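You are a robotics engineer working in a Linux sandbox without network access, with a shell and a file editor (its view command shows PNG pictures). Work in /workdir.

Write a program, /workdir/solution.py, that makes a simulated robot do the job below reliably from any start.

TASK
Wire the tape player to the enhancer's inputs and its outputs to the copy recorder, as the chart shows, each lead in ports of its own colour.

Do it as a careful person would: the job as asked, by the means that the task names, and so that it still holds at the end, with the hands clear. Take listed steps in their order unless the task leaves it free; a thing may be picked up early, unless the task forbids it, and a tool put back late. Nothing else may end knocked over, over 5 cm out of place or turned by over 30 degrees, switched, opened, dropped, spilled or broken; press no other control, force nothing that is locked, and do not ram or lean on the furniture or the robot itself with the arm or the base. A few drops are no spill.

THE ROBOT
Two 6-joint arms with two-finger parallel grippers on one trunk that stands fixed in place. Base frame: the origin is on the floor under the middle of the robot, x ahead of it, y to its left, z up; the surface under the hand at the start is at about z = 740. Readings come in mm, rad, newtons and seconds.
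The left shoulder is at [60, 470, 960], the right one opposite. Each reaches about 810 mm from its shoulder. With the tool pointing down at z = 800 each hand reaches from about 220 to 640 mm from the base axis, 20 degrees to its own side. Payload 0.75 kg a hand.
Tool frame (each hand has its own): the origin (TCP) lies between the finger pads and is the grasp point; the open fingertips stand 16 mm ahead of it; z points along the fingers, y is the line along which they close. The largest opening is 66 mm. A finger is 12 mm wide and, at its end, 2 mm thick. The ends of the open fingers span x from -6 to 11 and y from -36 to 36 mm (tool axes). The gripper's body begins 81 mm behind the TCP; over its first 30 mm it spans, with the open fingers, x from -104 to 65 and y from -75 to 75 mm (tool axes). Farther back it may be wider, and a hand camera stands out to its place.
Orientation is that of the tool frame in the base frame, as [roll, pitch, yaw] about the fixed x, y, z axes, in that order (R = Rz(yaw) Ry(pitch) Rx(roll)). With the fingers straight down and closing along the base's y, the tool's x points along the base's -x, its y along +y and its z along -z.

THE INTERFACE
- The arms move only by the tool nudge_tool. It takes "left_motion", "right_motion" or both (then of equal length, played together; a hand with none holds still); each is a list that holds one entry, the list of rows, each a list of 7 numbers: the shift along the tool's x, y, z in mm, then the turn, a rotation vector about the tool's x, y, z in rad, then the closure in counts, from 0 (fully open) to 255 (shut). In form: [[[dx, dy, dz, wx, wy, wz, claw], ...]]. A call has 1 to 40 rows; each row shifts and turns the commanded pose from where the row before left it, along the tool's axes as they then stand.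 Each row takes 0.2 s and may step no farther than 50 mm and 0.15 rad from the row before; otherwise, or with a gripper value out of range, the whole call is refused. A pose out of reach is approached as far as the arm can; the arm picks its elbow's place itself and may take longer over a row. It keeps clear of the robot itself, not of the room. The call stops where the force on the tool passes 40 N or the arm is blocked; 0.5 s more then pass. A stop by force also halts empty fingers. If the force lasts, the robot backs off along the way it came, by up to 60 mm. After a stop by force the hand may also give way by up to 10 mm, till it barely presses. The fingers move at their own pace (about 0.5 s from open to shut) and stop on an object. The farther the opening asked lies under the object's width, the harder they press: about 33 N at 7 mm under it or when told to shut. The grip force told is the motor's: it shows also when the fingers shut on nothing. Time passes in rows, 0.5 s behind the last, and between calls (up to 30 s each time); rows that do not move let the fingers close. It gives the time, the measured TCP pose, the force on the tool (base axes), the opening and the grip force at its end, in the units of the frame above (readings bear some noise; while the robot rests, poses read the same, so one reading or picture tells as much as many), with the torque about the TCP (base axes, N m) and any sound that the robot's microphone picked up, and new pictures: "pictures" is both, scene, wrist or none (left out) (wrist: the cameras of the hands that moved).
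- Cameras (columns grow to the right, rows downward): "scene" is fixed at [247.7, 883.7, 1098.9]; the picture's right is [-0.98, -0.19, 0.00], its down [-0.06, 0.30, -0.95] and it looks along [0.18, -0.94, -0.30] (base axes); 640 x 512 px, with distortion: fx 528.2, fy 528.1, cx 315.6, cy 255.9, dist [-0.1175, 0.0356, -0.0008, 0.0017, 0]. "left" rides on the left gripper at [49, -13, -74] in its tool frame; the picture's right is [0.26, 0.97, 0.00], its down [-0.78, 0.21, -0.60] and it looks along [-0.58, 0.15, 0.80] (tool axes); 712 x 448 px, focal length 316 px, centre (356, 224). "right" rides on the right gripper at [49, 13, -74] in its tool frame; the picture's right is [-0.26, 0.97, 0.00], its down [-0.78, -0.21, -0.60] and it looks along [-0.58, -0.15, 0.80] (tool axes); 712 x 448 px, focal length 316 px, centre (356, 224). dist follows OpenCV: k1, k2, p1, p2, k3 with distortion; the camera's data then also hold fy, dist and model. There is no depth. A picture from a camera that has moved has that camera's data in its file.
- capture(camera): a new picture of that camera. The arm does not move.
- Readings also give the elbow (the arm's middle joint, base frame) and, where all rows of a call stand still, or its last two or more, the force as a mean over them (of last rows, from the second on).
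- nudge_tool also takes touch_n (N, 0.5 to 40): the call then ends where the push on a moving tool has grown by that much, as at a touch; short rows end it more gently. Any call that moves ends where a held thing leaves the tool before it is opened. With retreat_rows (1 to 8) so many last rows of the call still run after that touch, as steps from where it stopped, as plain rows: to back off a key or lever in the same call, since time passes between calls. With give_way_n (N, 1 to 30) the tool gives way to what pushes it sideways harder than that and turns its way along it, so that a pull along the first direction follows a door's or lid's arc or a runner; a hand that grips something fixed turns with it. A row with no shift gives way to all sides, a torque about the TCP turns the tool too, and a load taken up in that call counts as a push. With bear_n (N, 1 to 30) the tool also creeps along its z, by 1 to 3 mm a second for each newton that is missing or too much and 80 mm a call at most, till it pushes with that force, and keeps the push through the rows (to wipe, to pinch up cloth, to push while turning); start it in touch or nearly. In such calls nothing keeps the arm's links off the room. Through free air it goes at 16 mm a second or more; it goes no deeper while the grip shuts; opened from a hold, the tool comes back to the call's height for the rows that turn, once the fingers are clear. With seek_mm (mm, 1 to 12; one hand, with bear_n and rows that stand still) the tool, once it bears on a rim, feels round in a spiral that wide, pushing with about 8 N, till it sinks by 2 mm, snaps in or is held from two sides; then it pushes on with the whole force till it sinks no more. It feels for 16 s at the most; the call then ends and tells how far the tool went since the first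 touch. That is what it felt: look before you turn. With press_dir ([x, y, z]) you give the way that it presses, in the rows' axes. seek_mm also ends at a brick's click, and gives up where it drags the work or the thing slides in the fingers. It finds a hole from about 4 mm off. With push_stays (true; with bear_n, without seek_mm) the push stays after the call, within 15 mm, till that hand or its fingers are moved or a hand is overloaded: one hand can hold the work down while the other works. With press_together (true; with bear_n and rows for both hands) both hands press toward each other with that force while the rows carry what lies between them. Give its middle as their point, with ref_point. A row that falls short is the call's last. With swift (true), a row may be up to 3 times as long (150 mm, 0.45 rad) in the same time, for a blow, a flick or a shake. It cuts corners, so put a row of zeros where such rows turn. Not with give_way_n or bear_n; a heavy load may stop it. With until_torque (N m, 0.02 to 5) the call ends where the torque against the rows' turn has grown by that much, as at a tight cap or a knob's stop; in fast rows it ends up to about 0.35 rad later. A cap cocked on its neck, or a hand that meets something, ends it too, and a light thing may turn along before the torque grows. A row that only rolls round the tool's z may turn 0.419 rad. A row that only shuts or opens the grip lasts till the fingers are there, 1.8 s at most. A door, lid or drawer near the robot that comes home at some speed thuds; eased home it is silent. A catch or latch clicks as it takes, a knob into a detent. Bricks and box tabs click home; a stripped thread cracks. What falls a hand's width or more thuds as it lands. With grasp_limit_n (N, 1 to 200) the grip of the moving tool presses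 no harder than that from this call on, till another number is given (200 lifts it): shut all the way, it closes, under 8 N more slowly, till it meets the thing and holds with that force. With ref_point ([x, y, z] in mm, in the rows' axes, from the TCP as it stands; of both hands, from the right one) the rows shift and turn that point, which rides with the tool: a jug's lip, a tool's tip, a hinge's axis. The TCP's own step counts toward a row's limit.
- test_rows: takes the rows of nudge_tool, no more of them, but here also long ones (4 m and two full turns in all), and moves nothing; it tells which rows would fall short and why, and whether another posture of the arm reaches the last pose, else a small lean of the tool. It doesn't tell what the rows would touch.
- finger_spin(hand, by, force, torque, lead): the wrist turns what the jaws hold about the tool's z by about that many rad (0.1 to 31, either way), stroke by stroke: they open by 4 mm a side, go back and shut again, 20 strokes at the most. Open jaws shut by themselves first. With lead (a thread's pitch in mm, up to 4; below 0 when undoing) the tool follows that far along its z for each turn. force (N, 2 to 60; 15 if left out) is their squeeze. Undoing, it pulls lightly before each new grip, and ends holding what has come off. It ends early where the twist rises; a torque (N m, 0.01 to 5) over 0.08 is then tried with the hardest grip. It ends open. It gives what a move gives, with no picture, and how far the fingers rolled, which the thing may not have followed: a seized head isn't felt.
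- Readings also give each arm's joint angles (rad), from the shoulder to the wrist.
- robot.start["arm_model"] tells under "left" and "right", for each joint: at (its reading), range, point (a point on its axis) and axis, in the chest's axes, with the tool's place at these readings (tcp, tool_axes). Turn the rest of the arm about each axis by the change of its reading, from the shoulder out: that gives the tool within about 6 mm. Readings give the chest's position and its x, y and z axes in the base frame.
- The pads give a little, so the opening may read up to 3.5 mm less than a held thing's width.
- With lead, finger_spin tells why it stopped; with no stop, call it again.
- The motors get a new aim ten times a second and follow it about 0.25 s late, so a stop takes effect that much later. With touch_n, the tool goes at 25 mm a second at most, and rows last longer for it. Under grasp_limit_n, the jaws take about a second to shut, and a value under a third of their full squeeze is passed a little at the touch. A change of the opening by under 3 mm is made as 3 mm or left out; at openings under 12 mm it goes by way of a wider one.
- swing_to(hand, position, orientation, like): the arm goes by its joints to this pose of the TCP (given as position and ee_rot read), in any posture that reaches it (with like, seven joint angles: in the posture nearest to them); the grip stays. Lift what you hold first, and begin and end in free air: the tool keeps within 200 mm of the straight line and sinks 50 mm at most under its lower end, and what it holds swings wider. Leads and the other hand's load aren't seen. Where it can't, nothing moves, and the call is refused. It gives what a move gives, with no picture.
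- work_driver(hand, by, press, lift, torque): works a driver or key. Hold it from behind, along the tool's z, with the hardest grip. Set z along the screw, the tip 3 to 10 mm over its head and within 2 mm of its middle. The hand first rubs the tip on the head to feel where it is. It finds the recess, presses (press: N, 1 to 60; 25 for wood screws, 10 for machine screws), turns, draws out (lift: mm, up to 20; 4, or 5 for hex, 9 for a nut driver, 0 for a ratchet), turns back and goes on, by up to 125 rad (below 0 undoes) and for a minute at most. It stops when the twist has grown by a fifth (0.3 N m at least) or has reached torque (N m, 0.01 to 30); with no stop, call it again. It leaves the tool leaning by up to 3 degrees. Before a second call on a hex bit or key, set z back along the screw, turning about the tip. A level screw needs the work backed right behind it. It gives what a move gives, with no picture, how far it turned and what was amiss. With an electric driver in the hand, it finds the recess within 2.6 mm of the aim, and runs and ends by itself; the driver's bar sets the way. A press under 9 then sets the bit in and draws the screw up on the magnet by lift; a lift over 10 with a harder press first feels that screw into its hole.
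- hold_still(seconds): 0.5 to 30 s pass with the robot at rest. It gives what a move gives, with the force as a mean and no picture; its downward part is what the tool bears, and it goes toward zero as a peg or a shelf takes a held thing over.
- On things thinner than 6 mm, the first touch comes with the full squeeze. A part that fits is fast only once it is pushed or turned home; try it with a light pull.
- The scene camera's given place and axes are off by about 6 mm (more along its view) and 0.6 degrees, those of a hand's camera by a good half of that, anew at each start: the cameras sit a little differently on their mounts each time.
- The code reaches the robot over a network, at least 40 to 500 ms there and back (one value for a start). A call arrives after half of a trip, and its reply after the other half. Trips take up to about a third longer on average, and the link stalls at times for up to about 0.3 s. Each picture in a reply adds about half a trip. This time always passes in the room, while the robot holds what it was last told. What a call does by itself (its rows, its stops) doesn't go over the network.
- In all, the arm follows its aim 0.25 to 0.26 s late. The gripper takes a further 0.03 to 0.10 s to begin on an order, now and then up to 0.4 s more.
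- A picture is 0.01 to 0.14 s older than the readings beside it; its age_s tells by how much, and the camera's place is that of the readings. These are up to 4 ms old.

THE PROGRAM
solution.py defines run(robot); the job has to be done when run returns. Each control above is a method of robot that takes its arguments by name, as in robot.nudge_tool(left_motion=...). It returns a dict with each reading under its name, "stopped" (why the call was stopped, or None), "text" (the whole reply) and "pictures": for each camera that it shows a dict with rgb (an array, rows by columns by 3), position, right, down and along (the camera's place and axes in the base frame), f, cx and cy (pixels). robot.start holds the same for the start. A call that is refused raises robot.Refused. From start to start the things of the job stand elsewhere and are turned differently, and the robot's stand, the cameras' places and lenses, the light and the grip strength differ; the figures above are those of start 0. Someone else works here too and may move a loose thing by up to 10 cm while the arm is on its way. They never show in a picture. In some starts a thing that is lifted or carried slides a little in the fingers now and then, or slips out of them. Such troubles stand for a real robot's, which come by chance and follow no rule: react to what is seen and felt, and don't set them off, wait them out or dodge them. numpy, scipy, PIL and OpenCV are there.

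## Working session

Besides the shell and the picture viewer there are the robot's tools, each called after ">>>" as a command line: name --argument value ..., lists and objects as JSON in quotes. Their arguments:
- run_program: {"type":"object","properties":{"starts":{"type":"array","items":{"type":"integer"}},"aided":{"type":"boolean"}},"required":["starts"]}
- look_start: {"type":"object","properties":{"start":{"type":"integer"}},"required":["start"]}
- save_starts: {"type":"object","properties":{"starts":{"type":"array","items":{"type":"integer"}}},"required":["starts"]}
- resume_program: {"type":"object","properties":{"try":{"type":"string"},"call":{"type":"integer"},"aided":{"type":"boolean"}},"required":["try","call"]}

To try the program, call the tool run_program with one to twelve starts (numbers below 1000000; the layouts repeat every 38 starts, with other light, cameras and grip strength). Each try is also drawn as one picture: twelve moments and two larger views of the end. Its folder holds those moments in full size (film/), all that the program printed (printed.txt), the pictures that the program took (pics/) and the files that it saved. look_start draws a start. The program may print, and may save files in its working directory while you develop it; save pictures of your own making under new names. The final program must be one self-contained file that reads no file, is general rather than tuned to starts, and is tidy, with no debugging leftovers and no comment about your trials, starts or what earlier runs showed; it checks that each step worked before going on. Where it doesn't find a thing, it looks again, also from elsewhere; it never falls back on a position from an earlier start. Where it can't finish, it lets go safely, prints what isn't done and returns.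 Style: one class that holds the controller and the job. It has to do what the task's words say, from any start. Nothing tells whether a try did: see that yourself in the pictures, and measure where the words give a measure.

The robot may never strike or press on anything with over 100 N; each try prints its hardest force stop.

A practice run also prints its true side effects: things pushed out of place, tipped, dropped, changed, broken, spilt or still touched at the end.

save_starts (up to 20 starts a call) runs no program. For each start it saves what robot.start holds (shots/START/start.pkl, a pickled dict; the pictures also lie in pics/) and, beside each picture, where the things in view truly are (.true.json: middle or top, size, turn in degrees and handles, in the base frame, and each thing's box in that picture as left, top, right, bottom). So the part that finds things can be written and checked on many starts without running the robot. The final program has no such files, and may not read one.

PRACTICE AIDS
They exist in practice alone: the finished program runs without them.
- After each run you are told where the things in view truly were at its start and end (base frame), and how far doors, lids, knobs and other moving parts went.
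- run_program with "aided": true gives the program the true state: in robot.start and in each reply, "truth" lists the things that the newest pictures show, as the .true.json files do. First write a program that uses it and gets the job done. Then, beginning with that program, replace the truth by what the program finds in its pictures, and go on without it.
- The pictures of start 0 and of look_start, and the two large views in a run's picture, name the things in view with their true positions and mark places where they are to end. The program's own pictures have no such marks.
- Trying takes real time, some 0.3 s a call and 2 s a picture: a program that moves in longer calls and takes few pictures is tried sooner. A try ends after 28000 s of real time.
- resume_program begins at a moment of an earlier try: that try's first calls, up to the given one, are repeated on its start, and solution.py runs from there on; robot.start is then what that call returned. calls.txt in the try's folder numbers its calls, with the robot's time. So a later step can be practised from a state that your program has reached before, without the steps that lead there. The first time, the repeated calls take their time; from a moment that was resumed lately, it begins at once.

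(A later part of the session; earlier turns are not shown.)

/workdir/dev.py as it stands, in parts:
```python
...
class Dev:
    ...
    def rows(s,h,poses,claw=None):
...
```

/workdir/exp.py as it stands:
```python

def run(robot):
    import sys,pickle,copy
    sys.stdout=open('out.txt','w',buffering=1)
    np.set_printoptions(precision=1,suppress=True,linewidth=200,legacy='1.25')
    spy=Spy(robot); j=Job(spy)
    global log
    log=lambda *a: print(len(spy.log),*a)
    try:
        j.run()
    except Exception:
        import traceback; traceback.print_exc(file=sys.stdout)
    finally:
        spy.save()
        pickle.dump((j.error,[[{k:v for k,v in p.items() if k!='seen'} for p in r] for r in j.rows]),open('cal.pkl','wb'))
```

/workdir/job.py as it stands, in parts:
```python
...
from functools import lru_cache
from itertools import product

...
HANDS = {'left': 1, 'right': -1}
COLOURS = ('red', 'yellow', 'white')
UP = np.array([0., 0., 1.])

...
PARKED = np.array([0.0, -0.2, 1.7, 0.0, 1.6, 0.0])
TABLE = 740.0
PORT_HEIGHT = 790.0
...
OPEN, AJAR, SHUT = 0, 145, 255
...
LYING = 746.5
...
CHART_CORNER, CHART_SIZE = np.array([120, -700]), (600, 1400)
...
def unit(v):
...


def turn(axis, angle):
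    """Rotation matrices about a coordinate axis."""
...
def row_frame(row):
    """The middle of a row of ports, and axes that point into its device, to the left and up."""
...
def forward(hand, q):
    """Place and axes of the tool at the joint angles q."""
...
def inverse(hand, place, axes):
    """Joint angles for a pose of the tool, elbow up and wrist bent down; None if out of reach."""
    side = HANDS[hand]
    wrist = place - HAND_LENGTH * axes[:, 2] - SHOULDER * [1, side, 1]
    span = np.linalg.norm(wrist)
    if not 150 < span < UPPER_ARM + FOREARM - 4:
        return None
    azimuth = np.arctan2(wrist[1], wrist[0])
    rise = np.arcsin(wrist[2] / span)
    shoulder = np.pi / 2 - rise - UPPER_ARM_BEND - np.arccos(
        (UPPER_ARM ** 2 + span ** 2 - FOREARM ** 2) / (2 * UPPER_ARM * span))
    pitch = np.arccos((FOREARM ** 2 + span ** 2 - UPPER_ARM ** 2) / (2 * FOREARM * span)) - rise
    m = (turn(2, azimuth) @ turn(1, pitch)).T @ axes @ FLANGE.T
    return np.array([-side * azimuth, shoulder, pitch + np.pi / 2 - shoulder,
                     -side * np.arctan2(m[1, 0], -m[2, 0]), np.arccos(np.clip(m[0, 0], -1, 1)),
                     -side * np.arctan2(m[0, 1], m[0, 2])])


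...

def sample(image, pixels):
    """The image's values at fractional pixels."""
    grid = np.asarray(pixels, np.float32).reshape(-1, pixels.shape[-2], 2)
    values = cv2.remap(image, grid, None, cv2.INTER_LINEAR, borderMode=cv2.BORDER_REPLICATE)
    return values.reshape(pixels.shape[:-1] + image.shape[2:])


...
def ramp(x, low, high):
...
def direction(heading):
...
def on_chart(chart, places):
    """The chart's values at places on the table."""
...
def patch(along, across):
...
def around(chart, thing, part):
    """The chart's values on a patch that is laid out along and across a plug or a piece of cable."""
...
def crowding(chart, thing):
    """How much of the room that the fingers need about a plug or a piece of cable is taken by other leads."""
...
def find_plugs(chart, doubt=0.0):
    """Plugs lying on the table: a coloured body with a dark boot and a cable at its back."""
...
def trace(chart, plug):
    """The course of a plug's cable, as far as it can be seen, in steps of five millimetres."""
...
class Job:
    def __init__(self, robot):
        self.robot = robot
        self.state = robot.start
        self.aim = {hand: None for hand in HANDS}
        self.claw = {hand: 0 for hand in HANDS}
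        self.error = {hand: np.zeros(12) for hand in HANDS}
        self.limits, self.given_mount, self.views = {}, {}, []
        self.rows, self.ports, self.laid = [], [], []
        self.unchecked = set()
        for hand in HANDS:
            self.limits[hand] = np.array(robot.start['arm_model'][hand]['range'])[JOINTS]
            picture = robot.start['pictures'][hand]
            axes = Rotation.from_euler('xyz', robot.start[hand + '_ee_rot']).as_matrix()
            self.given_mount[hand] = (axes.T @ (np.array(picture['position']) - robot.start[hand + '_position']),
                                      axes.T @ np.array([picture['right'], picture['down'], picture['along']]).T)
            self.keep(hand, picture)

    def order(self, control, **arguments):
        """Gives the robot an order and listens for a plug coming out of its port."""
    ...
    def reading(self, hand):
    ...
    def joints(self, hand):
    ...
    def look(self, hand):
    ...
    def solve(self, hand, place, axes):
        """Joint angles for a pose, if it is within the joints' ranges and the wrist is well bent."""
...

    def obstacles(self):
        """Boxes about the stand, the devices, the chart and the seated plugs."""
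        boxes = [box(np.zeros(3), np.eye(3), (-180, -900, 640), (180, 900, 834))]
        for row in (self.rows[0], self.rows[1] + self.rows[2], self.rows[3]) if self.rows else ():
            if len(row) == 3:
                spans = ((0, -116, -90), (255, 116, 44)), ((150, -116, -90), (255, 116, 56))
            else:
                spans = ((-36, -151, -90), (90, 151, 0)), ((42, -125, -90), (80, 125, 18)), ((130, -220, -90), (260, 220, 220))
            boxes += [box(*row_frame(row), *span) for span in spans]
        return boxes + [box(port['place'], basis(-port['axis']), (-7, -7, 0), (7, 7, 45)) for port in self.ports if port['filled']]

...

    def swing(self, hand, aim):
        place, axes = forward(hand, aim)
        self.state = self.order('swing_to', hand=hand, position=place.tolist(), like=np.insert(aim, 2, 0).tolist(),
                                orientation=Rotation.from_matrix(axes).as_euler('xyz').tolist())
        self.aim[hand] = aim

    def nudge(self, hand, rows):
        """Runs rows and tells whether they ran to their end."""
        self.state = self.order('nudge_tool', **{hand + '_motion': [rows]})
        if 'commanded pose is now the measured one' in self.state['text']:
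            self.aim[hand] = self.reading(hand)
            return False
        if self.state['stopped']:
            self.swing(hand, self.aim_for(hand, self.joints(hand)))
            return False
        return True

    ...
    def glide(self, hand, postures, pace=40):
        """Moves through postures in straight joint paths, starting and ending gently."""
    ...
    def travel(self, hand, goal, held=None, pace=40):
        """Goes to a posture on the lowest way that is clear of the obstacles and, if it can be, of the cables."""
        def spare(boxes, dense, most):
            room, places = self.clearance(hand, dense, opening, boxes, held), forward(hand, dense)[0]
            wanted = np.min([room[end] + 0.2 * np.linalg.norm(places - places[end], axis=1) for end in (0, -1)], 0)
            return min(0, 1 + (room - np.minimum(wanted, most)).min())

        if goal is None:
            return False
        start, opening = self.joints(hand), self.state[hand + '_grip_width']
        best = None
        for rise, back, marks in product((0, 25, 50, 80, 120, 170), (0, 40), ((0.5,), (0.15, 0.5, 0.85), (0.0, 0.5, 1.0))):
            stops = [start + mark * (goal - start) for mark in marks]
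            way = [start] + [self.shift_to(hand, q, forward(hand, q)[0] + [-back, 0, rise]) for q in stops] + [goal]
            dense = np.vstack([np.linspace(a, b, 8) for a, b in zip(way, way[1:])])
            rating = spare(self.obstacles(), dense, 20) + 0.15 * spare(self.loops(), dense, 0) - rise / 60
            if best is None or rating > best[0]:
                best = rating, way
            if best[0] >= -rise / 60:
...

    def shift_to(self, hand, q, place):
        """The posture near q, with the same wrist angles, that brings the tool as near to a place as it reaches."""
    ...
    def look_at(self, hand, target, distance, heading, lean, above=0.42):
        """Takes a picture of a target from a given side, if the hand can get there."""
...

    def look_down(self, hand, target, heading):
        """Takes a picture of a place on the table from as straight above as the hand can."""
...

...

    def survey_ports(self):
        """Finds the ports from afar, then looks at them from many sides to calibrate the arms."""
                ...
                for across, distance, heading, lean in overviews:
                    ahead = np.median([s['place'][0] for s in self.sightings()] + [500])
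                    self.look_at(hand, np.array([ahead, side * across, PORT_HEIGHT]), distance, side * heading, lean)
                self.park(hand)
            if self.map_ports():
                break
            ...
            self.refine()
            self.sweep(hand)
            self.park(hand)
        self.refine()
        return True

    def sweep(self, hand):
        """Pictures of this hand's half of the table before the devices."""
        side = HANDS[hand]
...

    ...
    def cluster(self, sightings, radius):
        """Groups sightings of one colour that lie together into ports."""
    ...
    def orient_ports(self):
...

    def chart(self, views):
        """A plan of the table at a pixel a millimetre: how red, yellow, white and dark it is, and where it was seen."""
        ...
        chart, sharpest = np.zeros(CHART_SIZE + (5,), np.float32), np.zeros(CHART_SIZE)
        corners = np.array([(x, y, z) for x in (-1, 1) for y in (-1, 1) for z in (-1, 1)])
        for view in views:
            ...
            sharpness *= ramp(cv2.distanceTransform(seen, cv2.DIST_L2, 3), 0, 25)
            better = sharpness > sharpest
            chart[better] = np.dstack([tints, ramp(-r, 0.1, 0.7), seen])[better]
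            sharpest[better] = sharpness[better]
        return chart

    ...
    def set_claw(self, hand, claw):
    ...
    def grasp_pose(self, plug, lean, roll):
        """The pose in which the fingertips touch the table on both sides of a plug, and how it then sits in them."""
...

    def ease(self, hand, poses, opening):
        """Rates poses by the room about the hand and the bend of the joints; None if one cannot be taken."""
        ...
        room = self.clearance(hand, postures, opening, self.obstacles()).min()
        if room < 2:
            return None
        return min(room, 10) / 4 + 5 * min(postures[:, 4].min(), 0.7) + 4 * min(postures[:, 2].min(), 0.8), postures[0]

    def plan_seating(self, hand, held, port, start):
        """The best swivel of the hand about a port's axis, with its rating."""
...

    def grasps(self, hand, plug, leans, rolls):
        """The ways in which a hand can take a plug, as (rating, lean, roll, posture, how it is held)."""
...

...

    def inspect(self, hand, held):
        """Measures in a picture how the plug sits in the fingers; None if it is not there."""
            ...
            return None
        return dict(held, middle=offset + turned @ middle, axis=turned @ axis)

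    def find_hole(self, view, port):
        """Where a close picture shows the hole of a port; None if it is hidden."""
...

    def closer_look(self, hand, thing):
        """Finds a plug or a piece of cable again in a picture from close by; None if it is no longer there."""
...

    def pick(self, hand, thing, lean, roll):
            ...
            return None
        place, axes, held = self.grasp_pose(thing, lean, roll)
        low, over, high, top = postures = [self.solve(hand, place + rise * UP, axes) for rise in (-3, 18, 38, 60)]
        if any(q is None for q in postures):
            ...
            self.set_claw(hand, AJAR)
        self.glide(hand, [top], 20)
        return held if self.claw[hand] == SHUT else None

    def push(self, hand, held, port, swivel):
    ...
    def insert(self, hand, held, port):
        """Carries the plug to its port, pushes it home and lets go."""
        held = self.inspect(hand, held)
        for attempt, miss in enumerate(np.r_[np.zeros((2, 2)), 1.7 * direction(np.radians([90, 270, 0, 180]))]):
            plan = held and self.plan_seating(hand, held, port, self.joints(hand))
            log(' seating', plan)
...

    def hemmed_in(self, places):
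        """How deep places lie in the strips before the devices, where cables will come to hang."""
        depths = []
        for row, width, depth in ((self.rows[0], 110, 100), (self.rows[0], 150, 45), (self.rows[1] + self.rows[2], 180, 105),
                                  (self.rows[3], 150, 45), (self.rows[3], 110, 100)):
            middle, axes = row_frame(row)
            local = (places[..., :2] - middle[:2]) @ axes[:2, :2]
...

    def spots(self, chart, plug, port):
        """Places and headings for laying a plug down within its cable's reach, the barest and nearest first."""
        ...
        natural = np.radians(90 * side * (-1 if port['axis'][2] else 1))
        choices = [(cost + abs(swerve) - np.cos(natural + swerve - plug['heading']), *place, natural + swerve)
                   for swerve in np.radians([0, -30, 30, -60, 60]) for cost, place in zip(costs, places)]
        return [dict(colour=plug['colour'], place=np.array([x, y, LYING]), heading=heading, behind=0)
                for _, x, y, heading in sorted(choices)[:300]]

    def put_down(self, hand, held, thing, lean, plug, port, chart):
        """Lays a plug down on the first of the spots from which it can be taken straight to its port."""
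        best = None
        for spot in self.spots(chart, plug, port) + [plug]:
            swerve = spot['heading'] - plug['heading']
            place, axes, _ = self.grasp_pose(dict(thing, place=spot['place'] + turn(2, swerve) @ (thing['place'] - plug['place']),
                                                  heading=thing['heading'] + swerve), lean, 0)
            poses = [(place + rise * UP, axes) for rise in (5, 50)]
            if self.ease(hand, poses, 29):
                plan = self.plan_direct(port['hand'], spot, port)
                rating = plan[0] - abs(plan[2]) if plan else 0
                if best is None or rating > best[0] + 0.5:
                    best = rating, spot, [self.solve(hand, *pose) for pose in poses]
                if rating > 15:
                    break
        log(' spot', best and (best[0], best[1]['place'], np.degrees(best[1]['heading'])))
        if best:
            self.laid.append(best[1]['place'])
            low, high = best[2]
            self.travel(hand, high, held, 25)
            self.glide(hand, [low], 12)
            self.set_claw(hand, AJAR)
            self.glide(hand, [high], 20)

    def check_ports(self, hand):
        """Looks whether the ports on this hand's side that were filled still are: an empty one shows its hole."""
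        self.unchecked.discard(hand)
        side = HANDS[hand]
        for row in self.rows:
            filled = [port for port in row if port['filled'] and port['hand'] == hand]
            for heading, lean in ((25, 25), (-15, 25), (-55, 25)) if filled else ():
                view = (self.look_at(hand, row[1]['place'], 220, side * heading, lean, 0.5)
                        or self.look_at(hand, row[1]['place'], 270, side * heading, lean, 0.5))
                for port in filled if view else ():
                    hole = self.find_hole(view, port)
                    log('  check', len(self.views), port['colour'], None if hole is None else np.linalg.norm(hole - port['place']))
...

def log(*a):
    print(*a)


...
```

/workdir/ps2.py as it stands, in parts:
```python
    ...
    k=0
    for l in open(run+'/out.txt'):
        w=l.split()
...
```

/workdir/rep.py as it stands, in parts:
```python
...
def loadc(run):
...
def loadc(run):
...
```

```bash
cd /workdir && python3 - <<'EOF'
import re
s=open('job.py').read()
def rep(a,b,n=1):
    global s
    assert s.count(a)==n,(s.count(a),a)
    s=s.replace(a,b)
def between(a,b,new):
    global s
    i=s.index(a); k=s.index(b,i)
    s=s[:i]+new+s[k:]

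rep("""        self.rows, self.ports, self.laid = [], [], []
        self.unchecked = set()
""","""        self.rows, self.ports, self.laid, self.missed = [], [], [], []
        self.unchecked, self.working, self.source = set(), None, None
""")
rep("spans = ((0, -116, -90), (255, 116, 44)), ((150, -116, -90), (255, 116, 56))","spans = ((0, -119, -90), (255, 119, 44)), ((150, -119, -90), (255, 119, 56))")
rep("""        for row in (self.rows[0], self.rows[1] + self.rows[2], self.rows[3]) if self.rows else ():
""","""        for row in self.devices():
""")
rep('''    def obstacles(self):
''','''    def devices(self):
        """The ports of the player, the enhancer and the recorder."""
        return [self.rows[0], self.rows[1] + self.rows[2], self.rows[3]] if self.rows else []

    def obstacles(self):
''')
between("    def swing(self, hand, aim):","    def nudge(",'''    def swing(self, hand, aim):
        """Sends the arm by its joints to an aim, from which later rows count."""
        place, axes = forward(hand, aim)
        try:
            self.state = self.order('swing_to', hand=hand, position=place.tolist(), like=np.insert(aim, 2, 0).tolist(),
                                    orientation=Rotation.from_matrix(axes).as_euler('xyz').tolist())
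            self.aim[hand] = aim
        except self.robot.Refused:
            log('    ! refused swing')
            self.aim[hand] = self.reading(hand)

''')
rep("""        if goal is None:
            return False
        start, opening""","""        if goal is None:
            return False
        if self.working not in (None, hand):
            self.park()
        self.working = hand
        start, opening""")
between("    def look_down(","    def survey_ports(",'''    def look_down(self, hand, target, heading, distance=190):
        """Takes a picture of a place on the table from as straight above as the hand can."""
        for swerve in (0, -30, 30, -60, 60, -90, 90, -135, 135, 180):
            for farther, lean in ((0, 0), (0, 15), (50, 0), (50, -15), (50, 25), (100, 0)):
                view = self.look_at(hand, target, distance + farther, heading + swerve, lean, 0.36)
                if view:
                    return view
        return self.look(hand)

    def park(self):
        """Takes the hand that has been working out of the way."""
        if self.working:
            self.travel(self.working, PARKED)
            self.working = None

''')
rep("""                    ahead = np.median([s['place'][0] for s in self.sightings()] + [500])
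                    self.look_at(hand, np.array([ahead, side * across, PORT_HEIGHT]), distance, side * heading, lean)
                self.park(hand)
""","""                    ahead = np.median([s['place'][0] for s in self.sightings(self.views)] + [500])
                    self.look_at(hand, np.array([ahead, side * across, PORT_HEIGHT]), distance, side * heading, lean)
""")
rep("""            self.sweep(hand)
            self.park(hand)
""","""            self.sweep(hand)
""")
rep("""        side = HANDS[hand]
        middle = (self.rows[1][2]['place'] + self.rows[2][0]['place']) / 2
        views = []
        for before, across, heading, lean in ((150, 40, -90, -5), (115, 220, -90, -15), (185, 400, -90, -20)):
            target = np.array([middle[0] - before, middle[1] + side * across, TABLE])
            views.append(self.look_at(hand, target, 370, side * heading, lean, 0.1))
        return [view for view in views if view]

    def sightings(self):
        \"\"\"All discs seen so far that lie at about the ports' height.\"\"\"
        found = []
        for view in self.views:
""","""        views = [self.look_at(hand, self.on_table(hand, before, across), 370, -90 * HANDS[hand], lean, 0.1)
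                 for before, across, lean in ((150, 40, -5), (115, 220, -15), (185, 400, -20))]
        return [view for view in views if view]

    def sightings(self, views):
        \"\"\"The discs in some pictures that lie at about the ports' height.\"\"\"
        found = []
        for view in views:
""")
rep('''    def sweep(self, hand):
''','''    def on_table(self, hand, before, across):
        """A place on the table, so far before the enhancer's ports and so far toward a hand's side."""
        x, y, _ = row_frame(self.devices()[1])[0]
        return np.array([x - before, y + HANDS[hand] * across, TABLE])

    def sweep(self, hand):
''')
s=s.replace("self.sightings()","self.sightings(self.views)")
between("    def chart(self, views):","        corners = np.array([(x, y, z)",'''    def chart(self, views, earlier=None):
        """A plan of the table at a pixel a millimetre: how red, yellow, white and dark it is, and whether and how well it was seen."""
        grid = np.dstack([np.indices(CHART_SIZE).transpose(1, 2, 0) + CHART_CORNER, np.full(CHART_SIZE, LYING)])
        chart = np.zeros(CHART_SIZE + (6,), np.float32) if earlier is None else earlier.copy()
''')
rep("""            better = sharpness > sharpest
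            chart[better] = np.dstack([tints, ramp(-r, 0.1, 0.7), seen])[better]
            sharpest[better] = sharpness[better]
""","""            better = sharpness > chart[..., 5]
            chart[better] = np.dstack([tints, ramp(-r, 0.1, 0.7), seen, sharpness])[better]
""")
rep('''    def ease(self, hand, poses, opening):''','''    def ease(self, hand, poses, opening, margin=2):''')
rep("        if room < 2:\n","        if room < margin:\n")
between("    def grasps(","    def inspect(",'''    def grasps(self, hand, thing, leans, rolls):
        """The ways in which a hand can take a plug or a piece of cable from the table."""
        for lean, roll in product(leans, rolls):
            place, axes, held = self.grasp_pose(thing, lean, roll)
            rated = self.ease(hand, [(place + rise * UP, axes) for rise in (-1, 62)], 29, 7 if thing['behind'] else 2)
            if rated:
                yield dict(rating=rated[0] - abs(roll) / 4, hand=hand, thing=thing, lean=lean, roll=roll,
                           posture=rated[1], held=held, direct=False)

    def worker(self, port):
        """The hand that is to fill a port: that of its side, unless the other can do it much more easily."""
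        plug = dict(colour=port['colour'], place=np.array([0, 0, LYING]), heading=0)
        ratings = {hand: 1.5 * (hand == port['hand']) + max(
            (self.plan_seating(hand, self.grasp_pose(plug, lean, 0)[2], port, PARKED) or (-2,))[0] for lean in (32, 42))
            for hand in HANDS}
        return max(ratings, key=ratings.get)

    def plan_direct(self, hand, plug, port):
        """The best grasp for taking a plug straight to a port."""
        plans = []
        for grasp in self.grasps(hand, plug, (32, 37, 42) if port['axis'][2] else (22, 28, 34, 40), (0, -7, 7)):
            seating = self.plan_seating(hand, grasp['held'], port, grasp['posture'])
            if seating:
                plans.append(dict(grasp, rating=grasp['rating'] + seating[0] - abs(grasp['lean'] - 36) / 30, direct=True))
        return best_of(plans)

''')
rep('''def sample(image, pixels):''','''def best_of(plans):
    return max(plans, key=lambda plan: plan['rating'], default=None)


def sample(image, pixels):''')
rep("""        return dict(held, middle=offset + turned @ middle, axis=turned @ axis)
""","""        squared = np.array([1, 0.25, 1])
        return dict(held, middle=(offset + turned @ middle) * squared, axis=unit(turned @ axis * squared))
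""")
between("    def closer_look(","        place, axes, held = self.grasp_pose(thing, lean, roll)\n        low, over",'''    def find_plug(self, hand, plug):
        """Finds a plug again in a picture from close by; None if it is not there."""
        chart = self.chart([self.look_down(hand, plug['place'], np.degrees(plug['heading']))])
        near = [other for other in find_plugs(chart, 0.15) if other['colour'] == plug['colour']
                and np.linalg.norm(other['place'] - plug['place']) < 15 and np.cos(other['heading'] - plug['heading']) > 0.8]
        log(' near', len(self.views), [(p['place'] - plug['place'], round(np.degrees(p['heading'] - plug['heading'])), round(float(p['score']), 2), round(float(crowding(chart, p)), 3)) for p in near])
        return near[0] if near else None

    def find_cable(self, hand, piece):
        """Finds a piece of cable again from two sides; None unless both pictures show it lying on the table."""
        steps, offsets = np.arange(-12, 13), []
        for swerve in (-60, 60):
            chart = self.chart([self.look_down(hand, piece['place'], np.degrees(piece['heading']) + swerve)])
            tint = around(chart, piece, patch(range(-6, 7, 2), steps))[:, COLOURS.index(piece['colour'])]
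            ridge = np.convolve(tint.reshape(-1, len(steps)).mean(0), np.ones(3) / 3, 'same') - np.abs(steps) / 100
            log(' near cable', len(self.views), steps[ridge.argmax()], ridge.max())
            offsets.append(steps[ridge.argmax()])
            if ridge.max() < 0.45 or np.ptp(offsets) > 4:
                return None
        return dict(piece, place=piece['place'] + np.mean(offsets) * np.r_[direction(piece['heading'] + np.pi / 2), 0])

    def pick(self, hand, thing, lean, roll):
        """Takes a plug or a piece of cable from the table, and tells how it should sit in the fingers."""
        thing = (self.find_cable if thing['behind'] else self.find_plug)(hand, thing)
        if thing is None:
            return None
''')
rep("""        self.glide(hand, [top], 20)
        return held if self.claw[hand] == SHUT else None
""",'''        self.source = over, top
        self.glide(hand, [top], 20)
        return held if self.claw[hand] == SHUT else None

    def hoist(self, hand, held):
        """Lifts the plug high over its own cable, so that leads lying across that slide off."""
        place, axes = forward(hand, self.joints(hand))
        self.travel(hand, self.shift_to(hand, self.joints(hand), place + 110 * UP - 50 * axes @ held['axis']), held, 20)
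''')
rep("""        held = self.inspect(hand, held)
        for attempt, miss in enumerate(np.r_[np.zeros((2, 2)), 1.7 * direction(np.radians([90, 270, 0, 180]))]):
""","""        self.hoist(hand, held)
        held = self.inspect(hand, held)
        for miss in np.r_[np.zeros((2, 2)), 1.7 * direction(np.radians([90, 270, 0, 180]))]:
""")
rep("""        for row, width, depth in ((self.rows[0], 110, 100), (self.rows[0], 150, 45), (self.rows[1] + self.rows[2], 180, 105),
                                  (self.rows[3], 150, 45), (self.rows[3], 110, 100)):
""","""        player, enhancer, recorder = self.devices()
        for row, width, depth in ((player, 110, 100), (player, 150, 45), (enhancer, 180, 105), (recorder, 150, 45), (recorder, 110, 100)):
""")
between("        choices = [(cost + abs(swerve)","def log(*a)",'''        choices = [(cost + abs(swerve) - np.cos(natural + swerve - plug['heading']), *place, natural + swerve)
                   for swerve in np.radians(range(-90, 91, 30)) for cost, place in zip(costs, places)]
        return [dict(colour=plug['colour'], place=np.array([x, y, LYING]), heading=heading, behind=0)
                for cost, x, y, heading in sorted(choices) if cost < min(choices)[0] + 6]

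    def release(self, hand, low, high, held=None):
        """Lowers what the hand holds onto the table, lets go and rises."""
        self.travel(hand, high, held, 25)
        self.glide(hand, [low], 12)
        self.set_claw(hand, AJAR)
        self.glide(hand, [high], 20)

    def put_down(self, step, held, chart):
        """Lays a plug down on the first of the spots from which it can be taken straight to its port."""
        hand, thing, plug, port = (step[key] for key in ('hand', 'thing', 'plug', 'port'))
        worker, options = self.worker(port), []
        for spot in self.spots(chart, plug, port):
            swerve = spot['heading'] - plug['heading']
            place, axes, _ = self.grasp_pose(dict(thing, place=spot['place'] + turn(2, swerve) @ (thing['place'] - plug['place']),
                                                  heading=thing['heading'] + swerve), step['lean'], 0)
            poses = [(place + rise * UP, axes) for rise in (5, 50)]
            if self.ease(hand, poses, 29):
                easy = any(grasp['rating'] > 8 for grasp in self.grasps(worker, spot, (37,), (0,)))
                plan = self.plan_direct(worker, spot, port) if easy else None
                options.append(dict(rating=plan['rating'] - abs(plan['roll']) if plan else 0, spot=spot, poses=poses))
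                if options[-1]['rating'] > 15 or sum(option['rating'] > 0 for option in options) > 30:
                    break
        if not options:
            return self.release(hand, *self.source, held)
        best = next(option for option in options if option['rating'] > best_of(options)['rating'] - 0.5)
        log(' spot', best['rating'], best['spot']['place'], round(np.degrees(best['spot']['heading'])), len(options))
        self.laid.append(best['spot']['place'])
        return self.release(hand, *(self.solve(hand, *pose) for pose in best['poses']), held)

    def relocate(self, device, views):
        """Moves the ports of a device that has been shifted to where the pictures show their discs."""
        discs = self.cluster([dict(s, place=s['origin'] + s['ray'] * (PORT_HEIGHT - s['origin'][2]) / s['ray'][2])
                              for s in self.sightings(views)], 4)
        others = [port for port in self.ports if not any(port is own for own in device)]
        pairs = [(port['place'], disc['place']) for port, disc in product(device, discs)
                 if port['colour'] == disc['colour'] and np.linalg.norm(port['place'] - disc['place']) < 130
                 and all(np.linalg.norm(other['place'] - disc['place']) > 30 for other in others)]
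        if not pairs:
            return
        old, new = np.moveaxis(pairs, 1, 0)
        alike = np.linalg.norm((new - old)[:, None] - (new - old), axis=2) < 18
        chosen = alike[np.argmax(alike.sum(1) - np.linalg.norm(new - old, axis=1) / 200)]
        old, new = old[chosen], new[chosen]
        log('  relocate', new - old)
        if np.abs(new - old).max() > 3:
            arms = old - old.mean(0), new - new.mean(0)
            angle = np.arctan2(np.cross(*arms)[:, 2].sum(), np.sum(arms[0] * arms[1]) + 1)
            for port in device:
                port['place'] = new.mean(0) + turn(2, angle) @ (port['place'] - old.mean(0))
            self.orient_ports()

    def shows_hole(self, view, port):
        hole = self.find_hole(view, port)
        return hole is not None and np.linalg.norm(hole - port['place']) < 3

    def check_row(self, row, thorough):
        """Looks whether a row of ports is still in its place, and whether any that was filled shows its hole."""
        hand, views = row[0]['hand'], []
        for heading in (-15, 25, -55):
            tries = (self.look_at(hand, row[1]['place'], distance, HANDS[hand] * heading, 25, 0.5) for distance in (220, 270, 320))
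            views += islice(filter(None, tries), 1)
            if not thorough and any(self.shows_hole(view, port) for view, port in product(views, row)):
                break
        else:
            self.relocate(next(device for device in self.devices() if any(port is row[0] for port in device)), views)
        log('  check', len(self.views), len(views), [(int(port['filled']), int(any(self.shows_hole(view, port) for view in views))) for port in row])
        for port in row:
            port['filled'] = port['filled'] and not any(self.shows_hole(view, port) for view in views)

    def misses(self, thing):
        """How often nothing could be taken from where a plug or a piece of cable seems to lie."""
        return sum(np.linalg.norm((thing['place'] - place)[:2]) < 8 for place in self.missed)

    def loose_plugs(self, hand, chart, doubt):
        """The plugs lying before the devices, each with the course of its cable and how far that lies to this hand's side."""
        ahead, divide, _ = self.on_table(hand, 0, 0)
        plugs = [plug for plug in find_plugs(chart, doubt) if plug['place'][0] < ahead + 40]
        for plug in plugs:
            cable = plug['cable'] = trace(chart, plug)
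            onward = unit(cable[-1] - plug['place'][:2])
            middle = cable[36] if len(cable) > 36 else cable[-1] + 3.5 * (36 - len(cable)) * onward
            plug['side'] = HANDS[hand] * (middle[1] - divide)
            plug['outer'] = HANDS[hand] * (plug['place'][1] - middle[1]) > 0
        plugs = [plug for plug in plugs if len(plug['cable']) > 3]
        log('plugs', len(self.views), ' '.join('%s(%d,%d,%d;%d,%d;%.2f)' % (p['colour'][0], *p['place'][:2], np.degrees(p['heading']), len(p['cable']), p['side'], crowding(chart, p)) for p in plugs))
        return plugs

    def allot(self, hand, plugs):
        """Pairs the open ports on this hand's side with the plugs of the leads that belong there."""
        pairs = []
        for colour in COLOURS:
            ports = [port for port in self.ports if port['colour'] == colour and not port['filled']]
            alone = all(port['hand'] == hand for port in ports) and not self.unchecked
            ports = sorted((port for port in ports if port['hand'] == hand), key=lambda port: abs(port['axis'][2]))
            own = sorted((plug for plug in plugs if plug['colour'] == colour and (alone or plug['side'] > -20)),
                         key=lambda plug: (self.misses(plug), -plug['side']))[:len(ports)]
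            own.sort(key=lambda plug: -HANDS[hand] * plug['place'][1])
            pairs += zip(own, ports[1:] if len(own) == 1 < len(ports) and not own[0]['outer'] else ports)
        return pairs

    def find_leads(self, hand):
        """A chart of this hand's side and its loose plugs with their ports; looks closer as long as some are missing."""
        wanted = sum(not port['filled'] for port in self.ports if port['hand'] == hand)
        chart = self.chart(self.sweep(hand))
        pairs = self.allot(hand, self.loose_plugs(hand, chart, 0))
        places = [self.on_table(hand, *place) for place in product((95, 235), (-110, 40, 190, 340, 490))]
        square = patch(range(-60, 61, 10), range(-90, 91, 10))
        while places and sum(not self.misses(plug) for plug, _ in pairs) < wanted:
            places.sort(key=lambda place: -np.sqrt(on_chart(chart, place[:2] + square)[:, 5]).mean())
            chart = self.chart([self.look_down(hand, places.pop(), -90 * HANDS[hand], 250)], chart)
            pairs = self.allot(hand, self.loose_plugs(hand, chart, 0.15 if len(places) < 4 else 0.05))
        return chart, pairs

    def plan_shift(self, chart, plug, port):
        """The best way for either hand to take a plug, or else its cable, just to lay it elsewhere."""
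        things, cable = [plug], plug['cable']
        for step in range(3, min(len(cable) - 2, 26), 2):
            toward = cable[step - 2] - cable[step + 2]
            if self.hemmed_in(cable[step]) < 60:
                things.append(dict(colour=plug['colour'], place=np.r_[cable[step], TABLE + 2], behind=23 + 5 * step,
                                   heading=np.arctan2(toward[1], toward[0])))
        plans = []
        for hand, thing in product(HANDS, things):
            cost = 60 * crowding(chart, thing) + 5 * self.misses(thing) + 1.5 * (hand != port['hand'])
            if thing['behind']:
                cost, upright, leans, rolls = cost + 4 + thing['behind'] / 40, 0, (0, -15, 15), (0, -10, 10)
            else:
                upright, leans, rolls = 15, range(-20, 41, 10), range(-28, 29, 7)
            plans += [dict(grasp, rating=grasp['rating'] - cost - abs(grasp['lean'] - upright) / 30)
                      for grasp in self.grasps(hand, thing, leans, rolls)]
        return best_of(plans)

    def next_step(self, chart, pairs, due):
        """The best thing to do next: clear a plug from before the devices, seat one, or lay one so that it can be seated."""
        steps = []
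        hemmed = [plug for plug, _ in pairs if self.hemmed_in(plug['place']) > 0
                  and all(np.linalg.norm(plug['place'] - place) > 30 for place in self.laid)]
        for plug, port in pairs:
            urgent, ready = any(plug is other for other in hemmed), any(port is other for other in due)
            plan, crowded = None, crowding(chart, plug)
            if ready and not (urgent and len(hemmed) > 1) and (crowded < 0.03 or port['tries'] > 1) and self.misses(plug) < 2:
                plan = self.plan_direct(self.worker(port), plug, port)
            if plan and plan['rating'] > 10:
                plan['rating'] -= 60 * crowded
            else:
                plan = self.plan_shift(chart, plug, port) if urgent or ready else None
            if plan:
                steps.append(dict(plan, rating=plan['rating'] + 30 * urgent - 12 * port['tries'], plug=plug, port=port))
        return best_of(steps)

    def take_step(self, step, chart):
        """Picks a plug up, and seats it or lays it down again."""
        hand, port = step['hand'], step['port']
        log('plan', hand, port['colour'], 'enh' if port['axis'][2] else 'deck', step['plug']['place'], 'behind', step['thing']['behind'], step['lean'], step['roll'], 'direct' if step['direct'] else 'shift')
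        held = self.pick(hand, step['thing'], step['lean'], step['roll'])
        port['tries'] += 1 if step['direct'] else 0.4
        if held is None:
            self.missed.append(step['thing']['place'])
        elif not (step['direct'] and self.insert(hand, held, port)) and self.state[hand + '_grip_width'] > 0.7:
            self.put_down(step, held, chart)

    def wire(self, hand):
        """Fills the deck's ports on this hand's side and then the enhancer's, from the outside in."""
        def waiting(row):
            return [port for port in row if not port['filled'] and port['tries'] < 8]

        deck, enhancer = self.rows[:2] if hand == 'left' else (self.rows[3], self.rows[2][::-1])
        for _ in range(24):
            if hand in self.unchecked or not waiting(deck + enhancer):
                self.unchecked.discard(hand)
                self.check_row(deck, True)
                self.check_row(enhancer, True)
            else:
                self.check_row(deck if waiting(deck) else enhancer, False)
            if not waiting(deck + enhancer):
                return
            chart, pairs = self.find_leads(hand)
            step = self.next_step(chart, pairs, waiting(deck) or waiting(enhancer)[:1]) or self.next_step(chart, pairs, waiting(enhancer))
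            if step is None:
                log('no plan')
                return
            self.take_step(step, chart)

    def run(self):
        """Does the job, clears the hands and tells what is not done."""
        try:
            if self.survey_ports():
                log('surveyed', len(self.views), self.ports[1]['place'], self.ports[5]['place'], self.ports[10]['place'], np.abs(self.fit[:, :2]).mean())
                for hand in 2 * list(HANDS):
                    if hand in self.unchecked or not all(port['filled'] for port in self.ports if port['hand'] == hand):
                        self.wire(hand)
        except self.robot.Refused as refusal:
            print('The robot refused an order:', refusal)
        if self.working and self.claw[self.working] == SHUT:
            self.release(self.working, *self.source)
        self.park()
        log('filled', [int(port['filled']) for port in self.ports])
        if not self.ports:
            print('Not done: the ports were not found, and no lead is plugged in.')
        for name, row in zip(ROWS, self.rows):
            for port in row:
                if not port['filled']:
                    print(f"Not done: the {port['colour']} port of {name} is empty.")


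''')
rep("from itertools import product","from itertools import islice, product")
rep("UP = np.array","ROWS = ('the player', \"the enhancer's inputs\", \"the enhancer's outputs\", 'the recorder')\nUP = np.array")
open('job.py','w').write(s)
EOF
grep -n "park(" job.py; python3 -c "import job"; sed -n '/def spots/,/def release/p' job.py
```

```text
500:            self.park()
545:    def park(self):
1187:        self.park()
    def spots(self, chart, plug, port):
        """Places and headings for laying a plug down within its cable's reach, the barest and nearest first."""
        side = HANDS[port['hand']]
        deck = self.rows[0 if side > 0 else 3][1]['place']
        tints = chart[..., :3].max(2)
        cv2.circle(tints, np.int32(plug['place'][:2] - CHART_CORNER)[::-1].tolist(), 20, 0, -1)
        bare = cv2.distanceTransform(np.uint8((tints < 0.3) & (chart[..., 4] > 0)), cv2.DIST_L2, 3)
        places = np.stack(np.meshgrid(np.arange(max(255, deck[0] - 235), deck[0] - 60, 15),
                                      deck[1] + side * np.arange(-320, 171, 15)), -1).reshape(-1, 2)
        costs = (np.linalg.norm(places - plug['place'][:2], axis=1) / 60 - np.minimum(on_chart(bare, places), 35) / 8
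                 + np.maximum(self.hemmed_in(places) + 25, 0) / 8)
        for other in self.ports:
            if other['filled'] and (other['hand'], other['colour']) == (port['hand'], port['colour']):
                costs += np.maximum(np.linalg.norm(places - other['place'][:2], axis=1) - 0.85 * CABLE, 0)
        natural = np.radians(90 * side * (-1 if port['axis'][2] else 1))
        choices = [(cost + abs(swerve) - np.cos(natural + swerve - plug['heading']), *place, natural + swerve)
                   for swerve in np.radians(range(-90, 91, 30)) for cost, place in zip(costs, places)]
        return [dict(colour=plug['colour'], place=np.array([x, y, LYING]), heading=heading, behind=0)
                for cost, x, y, heading in sorted(choices) if cost < min(choices)[0] + 6]

    def release(self, hand, low, high, held=None):
```

```bash
cd /workdir && python3 - <<'EOF'
s=open('job.py').read()
a=s.index("        choices = [(cost + abs(swerve)"); b=s.index("    def release(")
s=s[:a]+'''        choices = sorted((cost + abs(swerve) - np.cos(natural + swerve - plug['heading']), *place, natural + swerve)
                         for swerve in np.radians(range(-90, 91, 30)) for cost, place in zip(costs, places))
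        return [dict(colour=plug['colour'], place=np.array([x, y, LYING]), heading=heading, behind=0)
                for cost, x, y, heading in choices if cost < choices[0][0] + 9]

'''+s[b:]
open('job.py','w').write(s)
EOF
cat > t.py <<'EOF'
from rep import *
import time,job
for run in ('024_start39','024_start50','024_start48','024_start54','024_start41'):
    j=loadc('runs/'+run); j.orient_ports()
    for i,p in enumerate(j.ports): p['filled']=i<5; p['tries']=0
    print(run,j.ports[5]['place'],[j.worker(p)[0] for p in j.ports])
    lines=[l.split() for l in open('runs/'+run+'/out.txt')]
    n=None
    for w in lines:
        if len(w)>2 and w[1]=='plugs': n=int(w[2])
        if len(w)>3 and w[1:4]==['plan','red','enh'] and sum('snap' in ' '.join(x) and 'push' in x for x in lines[:lines.index(w)])>=5: break
    t=time.time(); ch=j.chart(j.views[n-3:n]); pairs=j.allot('left',j.loose_plugs('left',ch,0)); t1=time.time()
    st=j.next_step(ch,pairs,[j.ports[5]]); t2=time.time()
    print({k:st[k] for k in ('hand','lean','roll','direct','rating')},st['thing']['behind'],st['plug']['place'])
    j.release=lambda *a: None
    j.put_down(st,None,ch); print('times',t1-t,t2-t1,time.time()-t2)
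    del j
EOF
python3 t.py 2>&1 | cut -c1-220
```

```text
024_start39 [574.9  -75.   790.11] ['l', 'l', 'l', 'l', 'l', 'r', 'r', 'r', 'r', 'r', 'r', 'r']
plugs 197 r(324,63,242;57,308;0.00) w(330,-143,93;80,-198;0.00) r(408,-491,272;81,-215;0.00) w(342,-490,270;80,-213;0.00) r(372,-147,102;81,-198;0.00) y(489,-166,89;81,-217;0.00) y(464,-511,269;81,-258;0.00)
{'hand': 'left', 'lean': 10, 'roll': 0, 'direct': False, 'rating': np.float32(9.033333)} 0 [324.34  63.45 746.5 ]
 spot 16.339076794293522 [327.82 -42.2  746.5 ] -60 321
times 4.145548105239868 0.5871913433074951 1.1995105743408203
024_start50 [611.54 -44.5  789.87] ['l', 'l', 'l', 'l', 'l', 'r', 'r', 'r', 'r', 'r', 'r', 'r']
plugs 195 w(384,-42,80;79,-127;0.00) w(322,-384,259;80,-149;0.00) r(291,-14,223;73,180;0.00) y(501,-135,98;43,-215;0.00) r(425,-118,97;81,-200;0.00) r(437,-466,270;81,-224;0.00) y(516,-482,272;32,-258;0.00) r(324,8,16;8,
{'hand': 'left', 'lean': 10, 'roll': 0, 'direct': False, 'rating': np.float32(9.033333)} 0 [291.1 -14.7 746.5]
 spot 16.24357289381439 [314.65 -41.09 746.5 ] -60 15
times 3.0251541137695312 0.3953361511230469 0.18693923950195312
024_start48 [ 510.16 -114.08  790.05] ['l', 'l', 'l', 'l', 'r', 'r', 'r', 'r', 'r', 'r', 'r', 'r']
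plugs 167 w(309,-142,78;79,-156;0.00) r(367,-137,88;81,-151;0.00) w(235,-480,260;79,-180;0.00) r(243,-88,248;74,205;0.00) r(343,-481,272;81,-175;0.00) y(416,-201,103;81,-207;0.00) y(464,-543,279;81,-242;0.00)
{'hand': 'left', 'lean': 40, 'roll': 0, 'direct': False, 'rating': np.float64(7.294117686462513)} 0 [243.4  -88.73 746.5 ]
 spot 16.253214134762654 [ 274.76 -100.43  746.5 ] -90 3
times 3.171597719192505 0.6433615684509277 0.37792372703552246
024_start54 [ 519.65 -106.73  790.06] ['l', 'l', 'l', 'l', 'r', 'r', 'r', 'r', 'r', 'r', 'r', 'r']
plugs 130 w(275,-114,87;80,-140;0.00) r(336,-109,98;81,-130;0.00) w(250,-467,266;81,-162;0.00) r(228,-98,258;81,198;0.00) r(372,-459,271;81,-152;0.00) y(448,-192,93;81,-211;0.00) y(451,-546,271;81,-255;0.00)
{'hand': 'left', 'lean': 10, 'roll': -7, 'direct': False, 'rating': np.float64(5.529743847332166)} 0 [228.39 -98.73 746.5 ]
 spot 16.28420954874363 [315.   -50.42 746.5 ] -60 20
times 3.6891613006591797 0.7719128131866455 0.3018069267272949
024_start41 [551.22 -56.76 790.07] ['l', 'l', 'l', 'l', 'l', 'l', 'r', 'r', 'r', 'r', 'r', 'r']
plugs 122 w(360,-91,87;78,-171;0.00) w(332,-431,264;80,-188;0.00) r(317,-85,94;80,-159;0.00) r(294,-25,227;73,188;0.00) r(412,-432,284;81,-173;0.00) y(424,-125,93;81,-193;0.00) y(432,-468,272;81,-226;0.00)
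{'hand': 'left', 'lean': 42, 'roll': 0, 'direct': True, 'rating': np.float64(15.722935833176136)} 0 [294.8  -25.97 746.5 ]
 spot 15.672323185110695 [311.32  32.72 746.5 ] -120 4
times 3.5756585597991943 0.23194575309753418 0.30166077613830566
```

```bash
cd /workdir && cat job.py harness.py exp.py > solution.py && cp job.py old/job_v25.py && df -h /workdir | tail -1 && du -sh runs
```

```text
/dev/vda        252G  5.7G   76G   7% /
4.1G	runs
```

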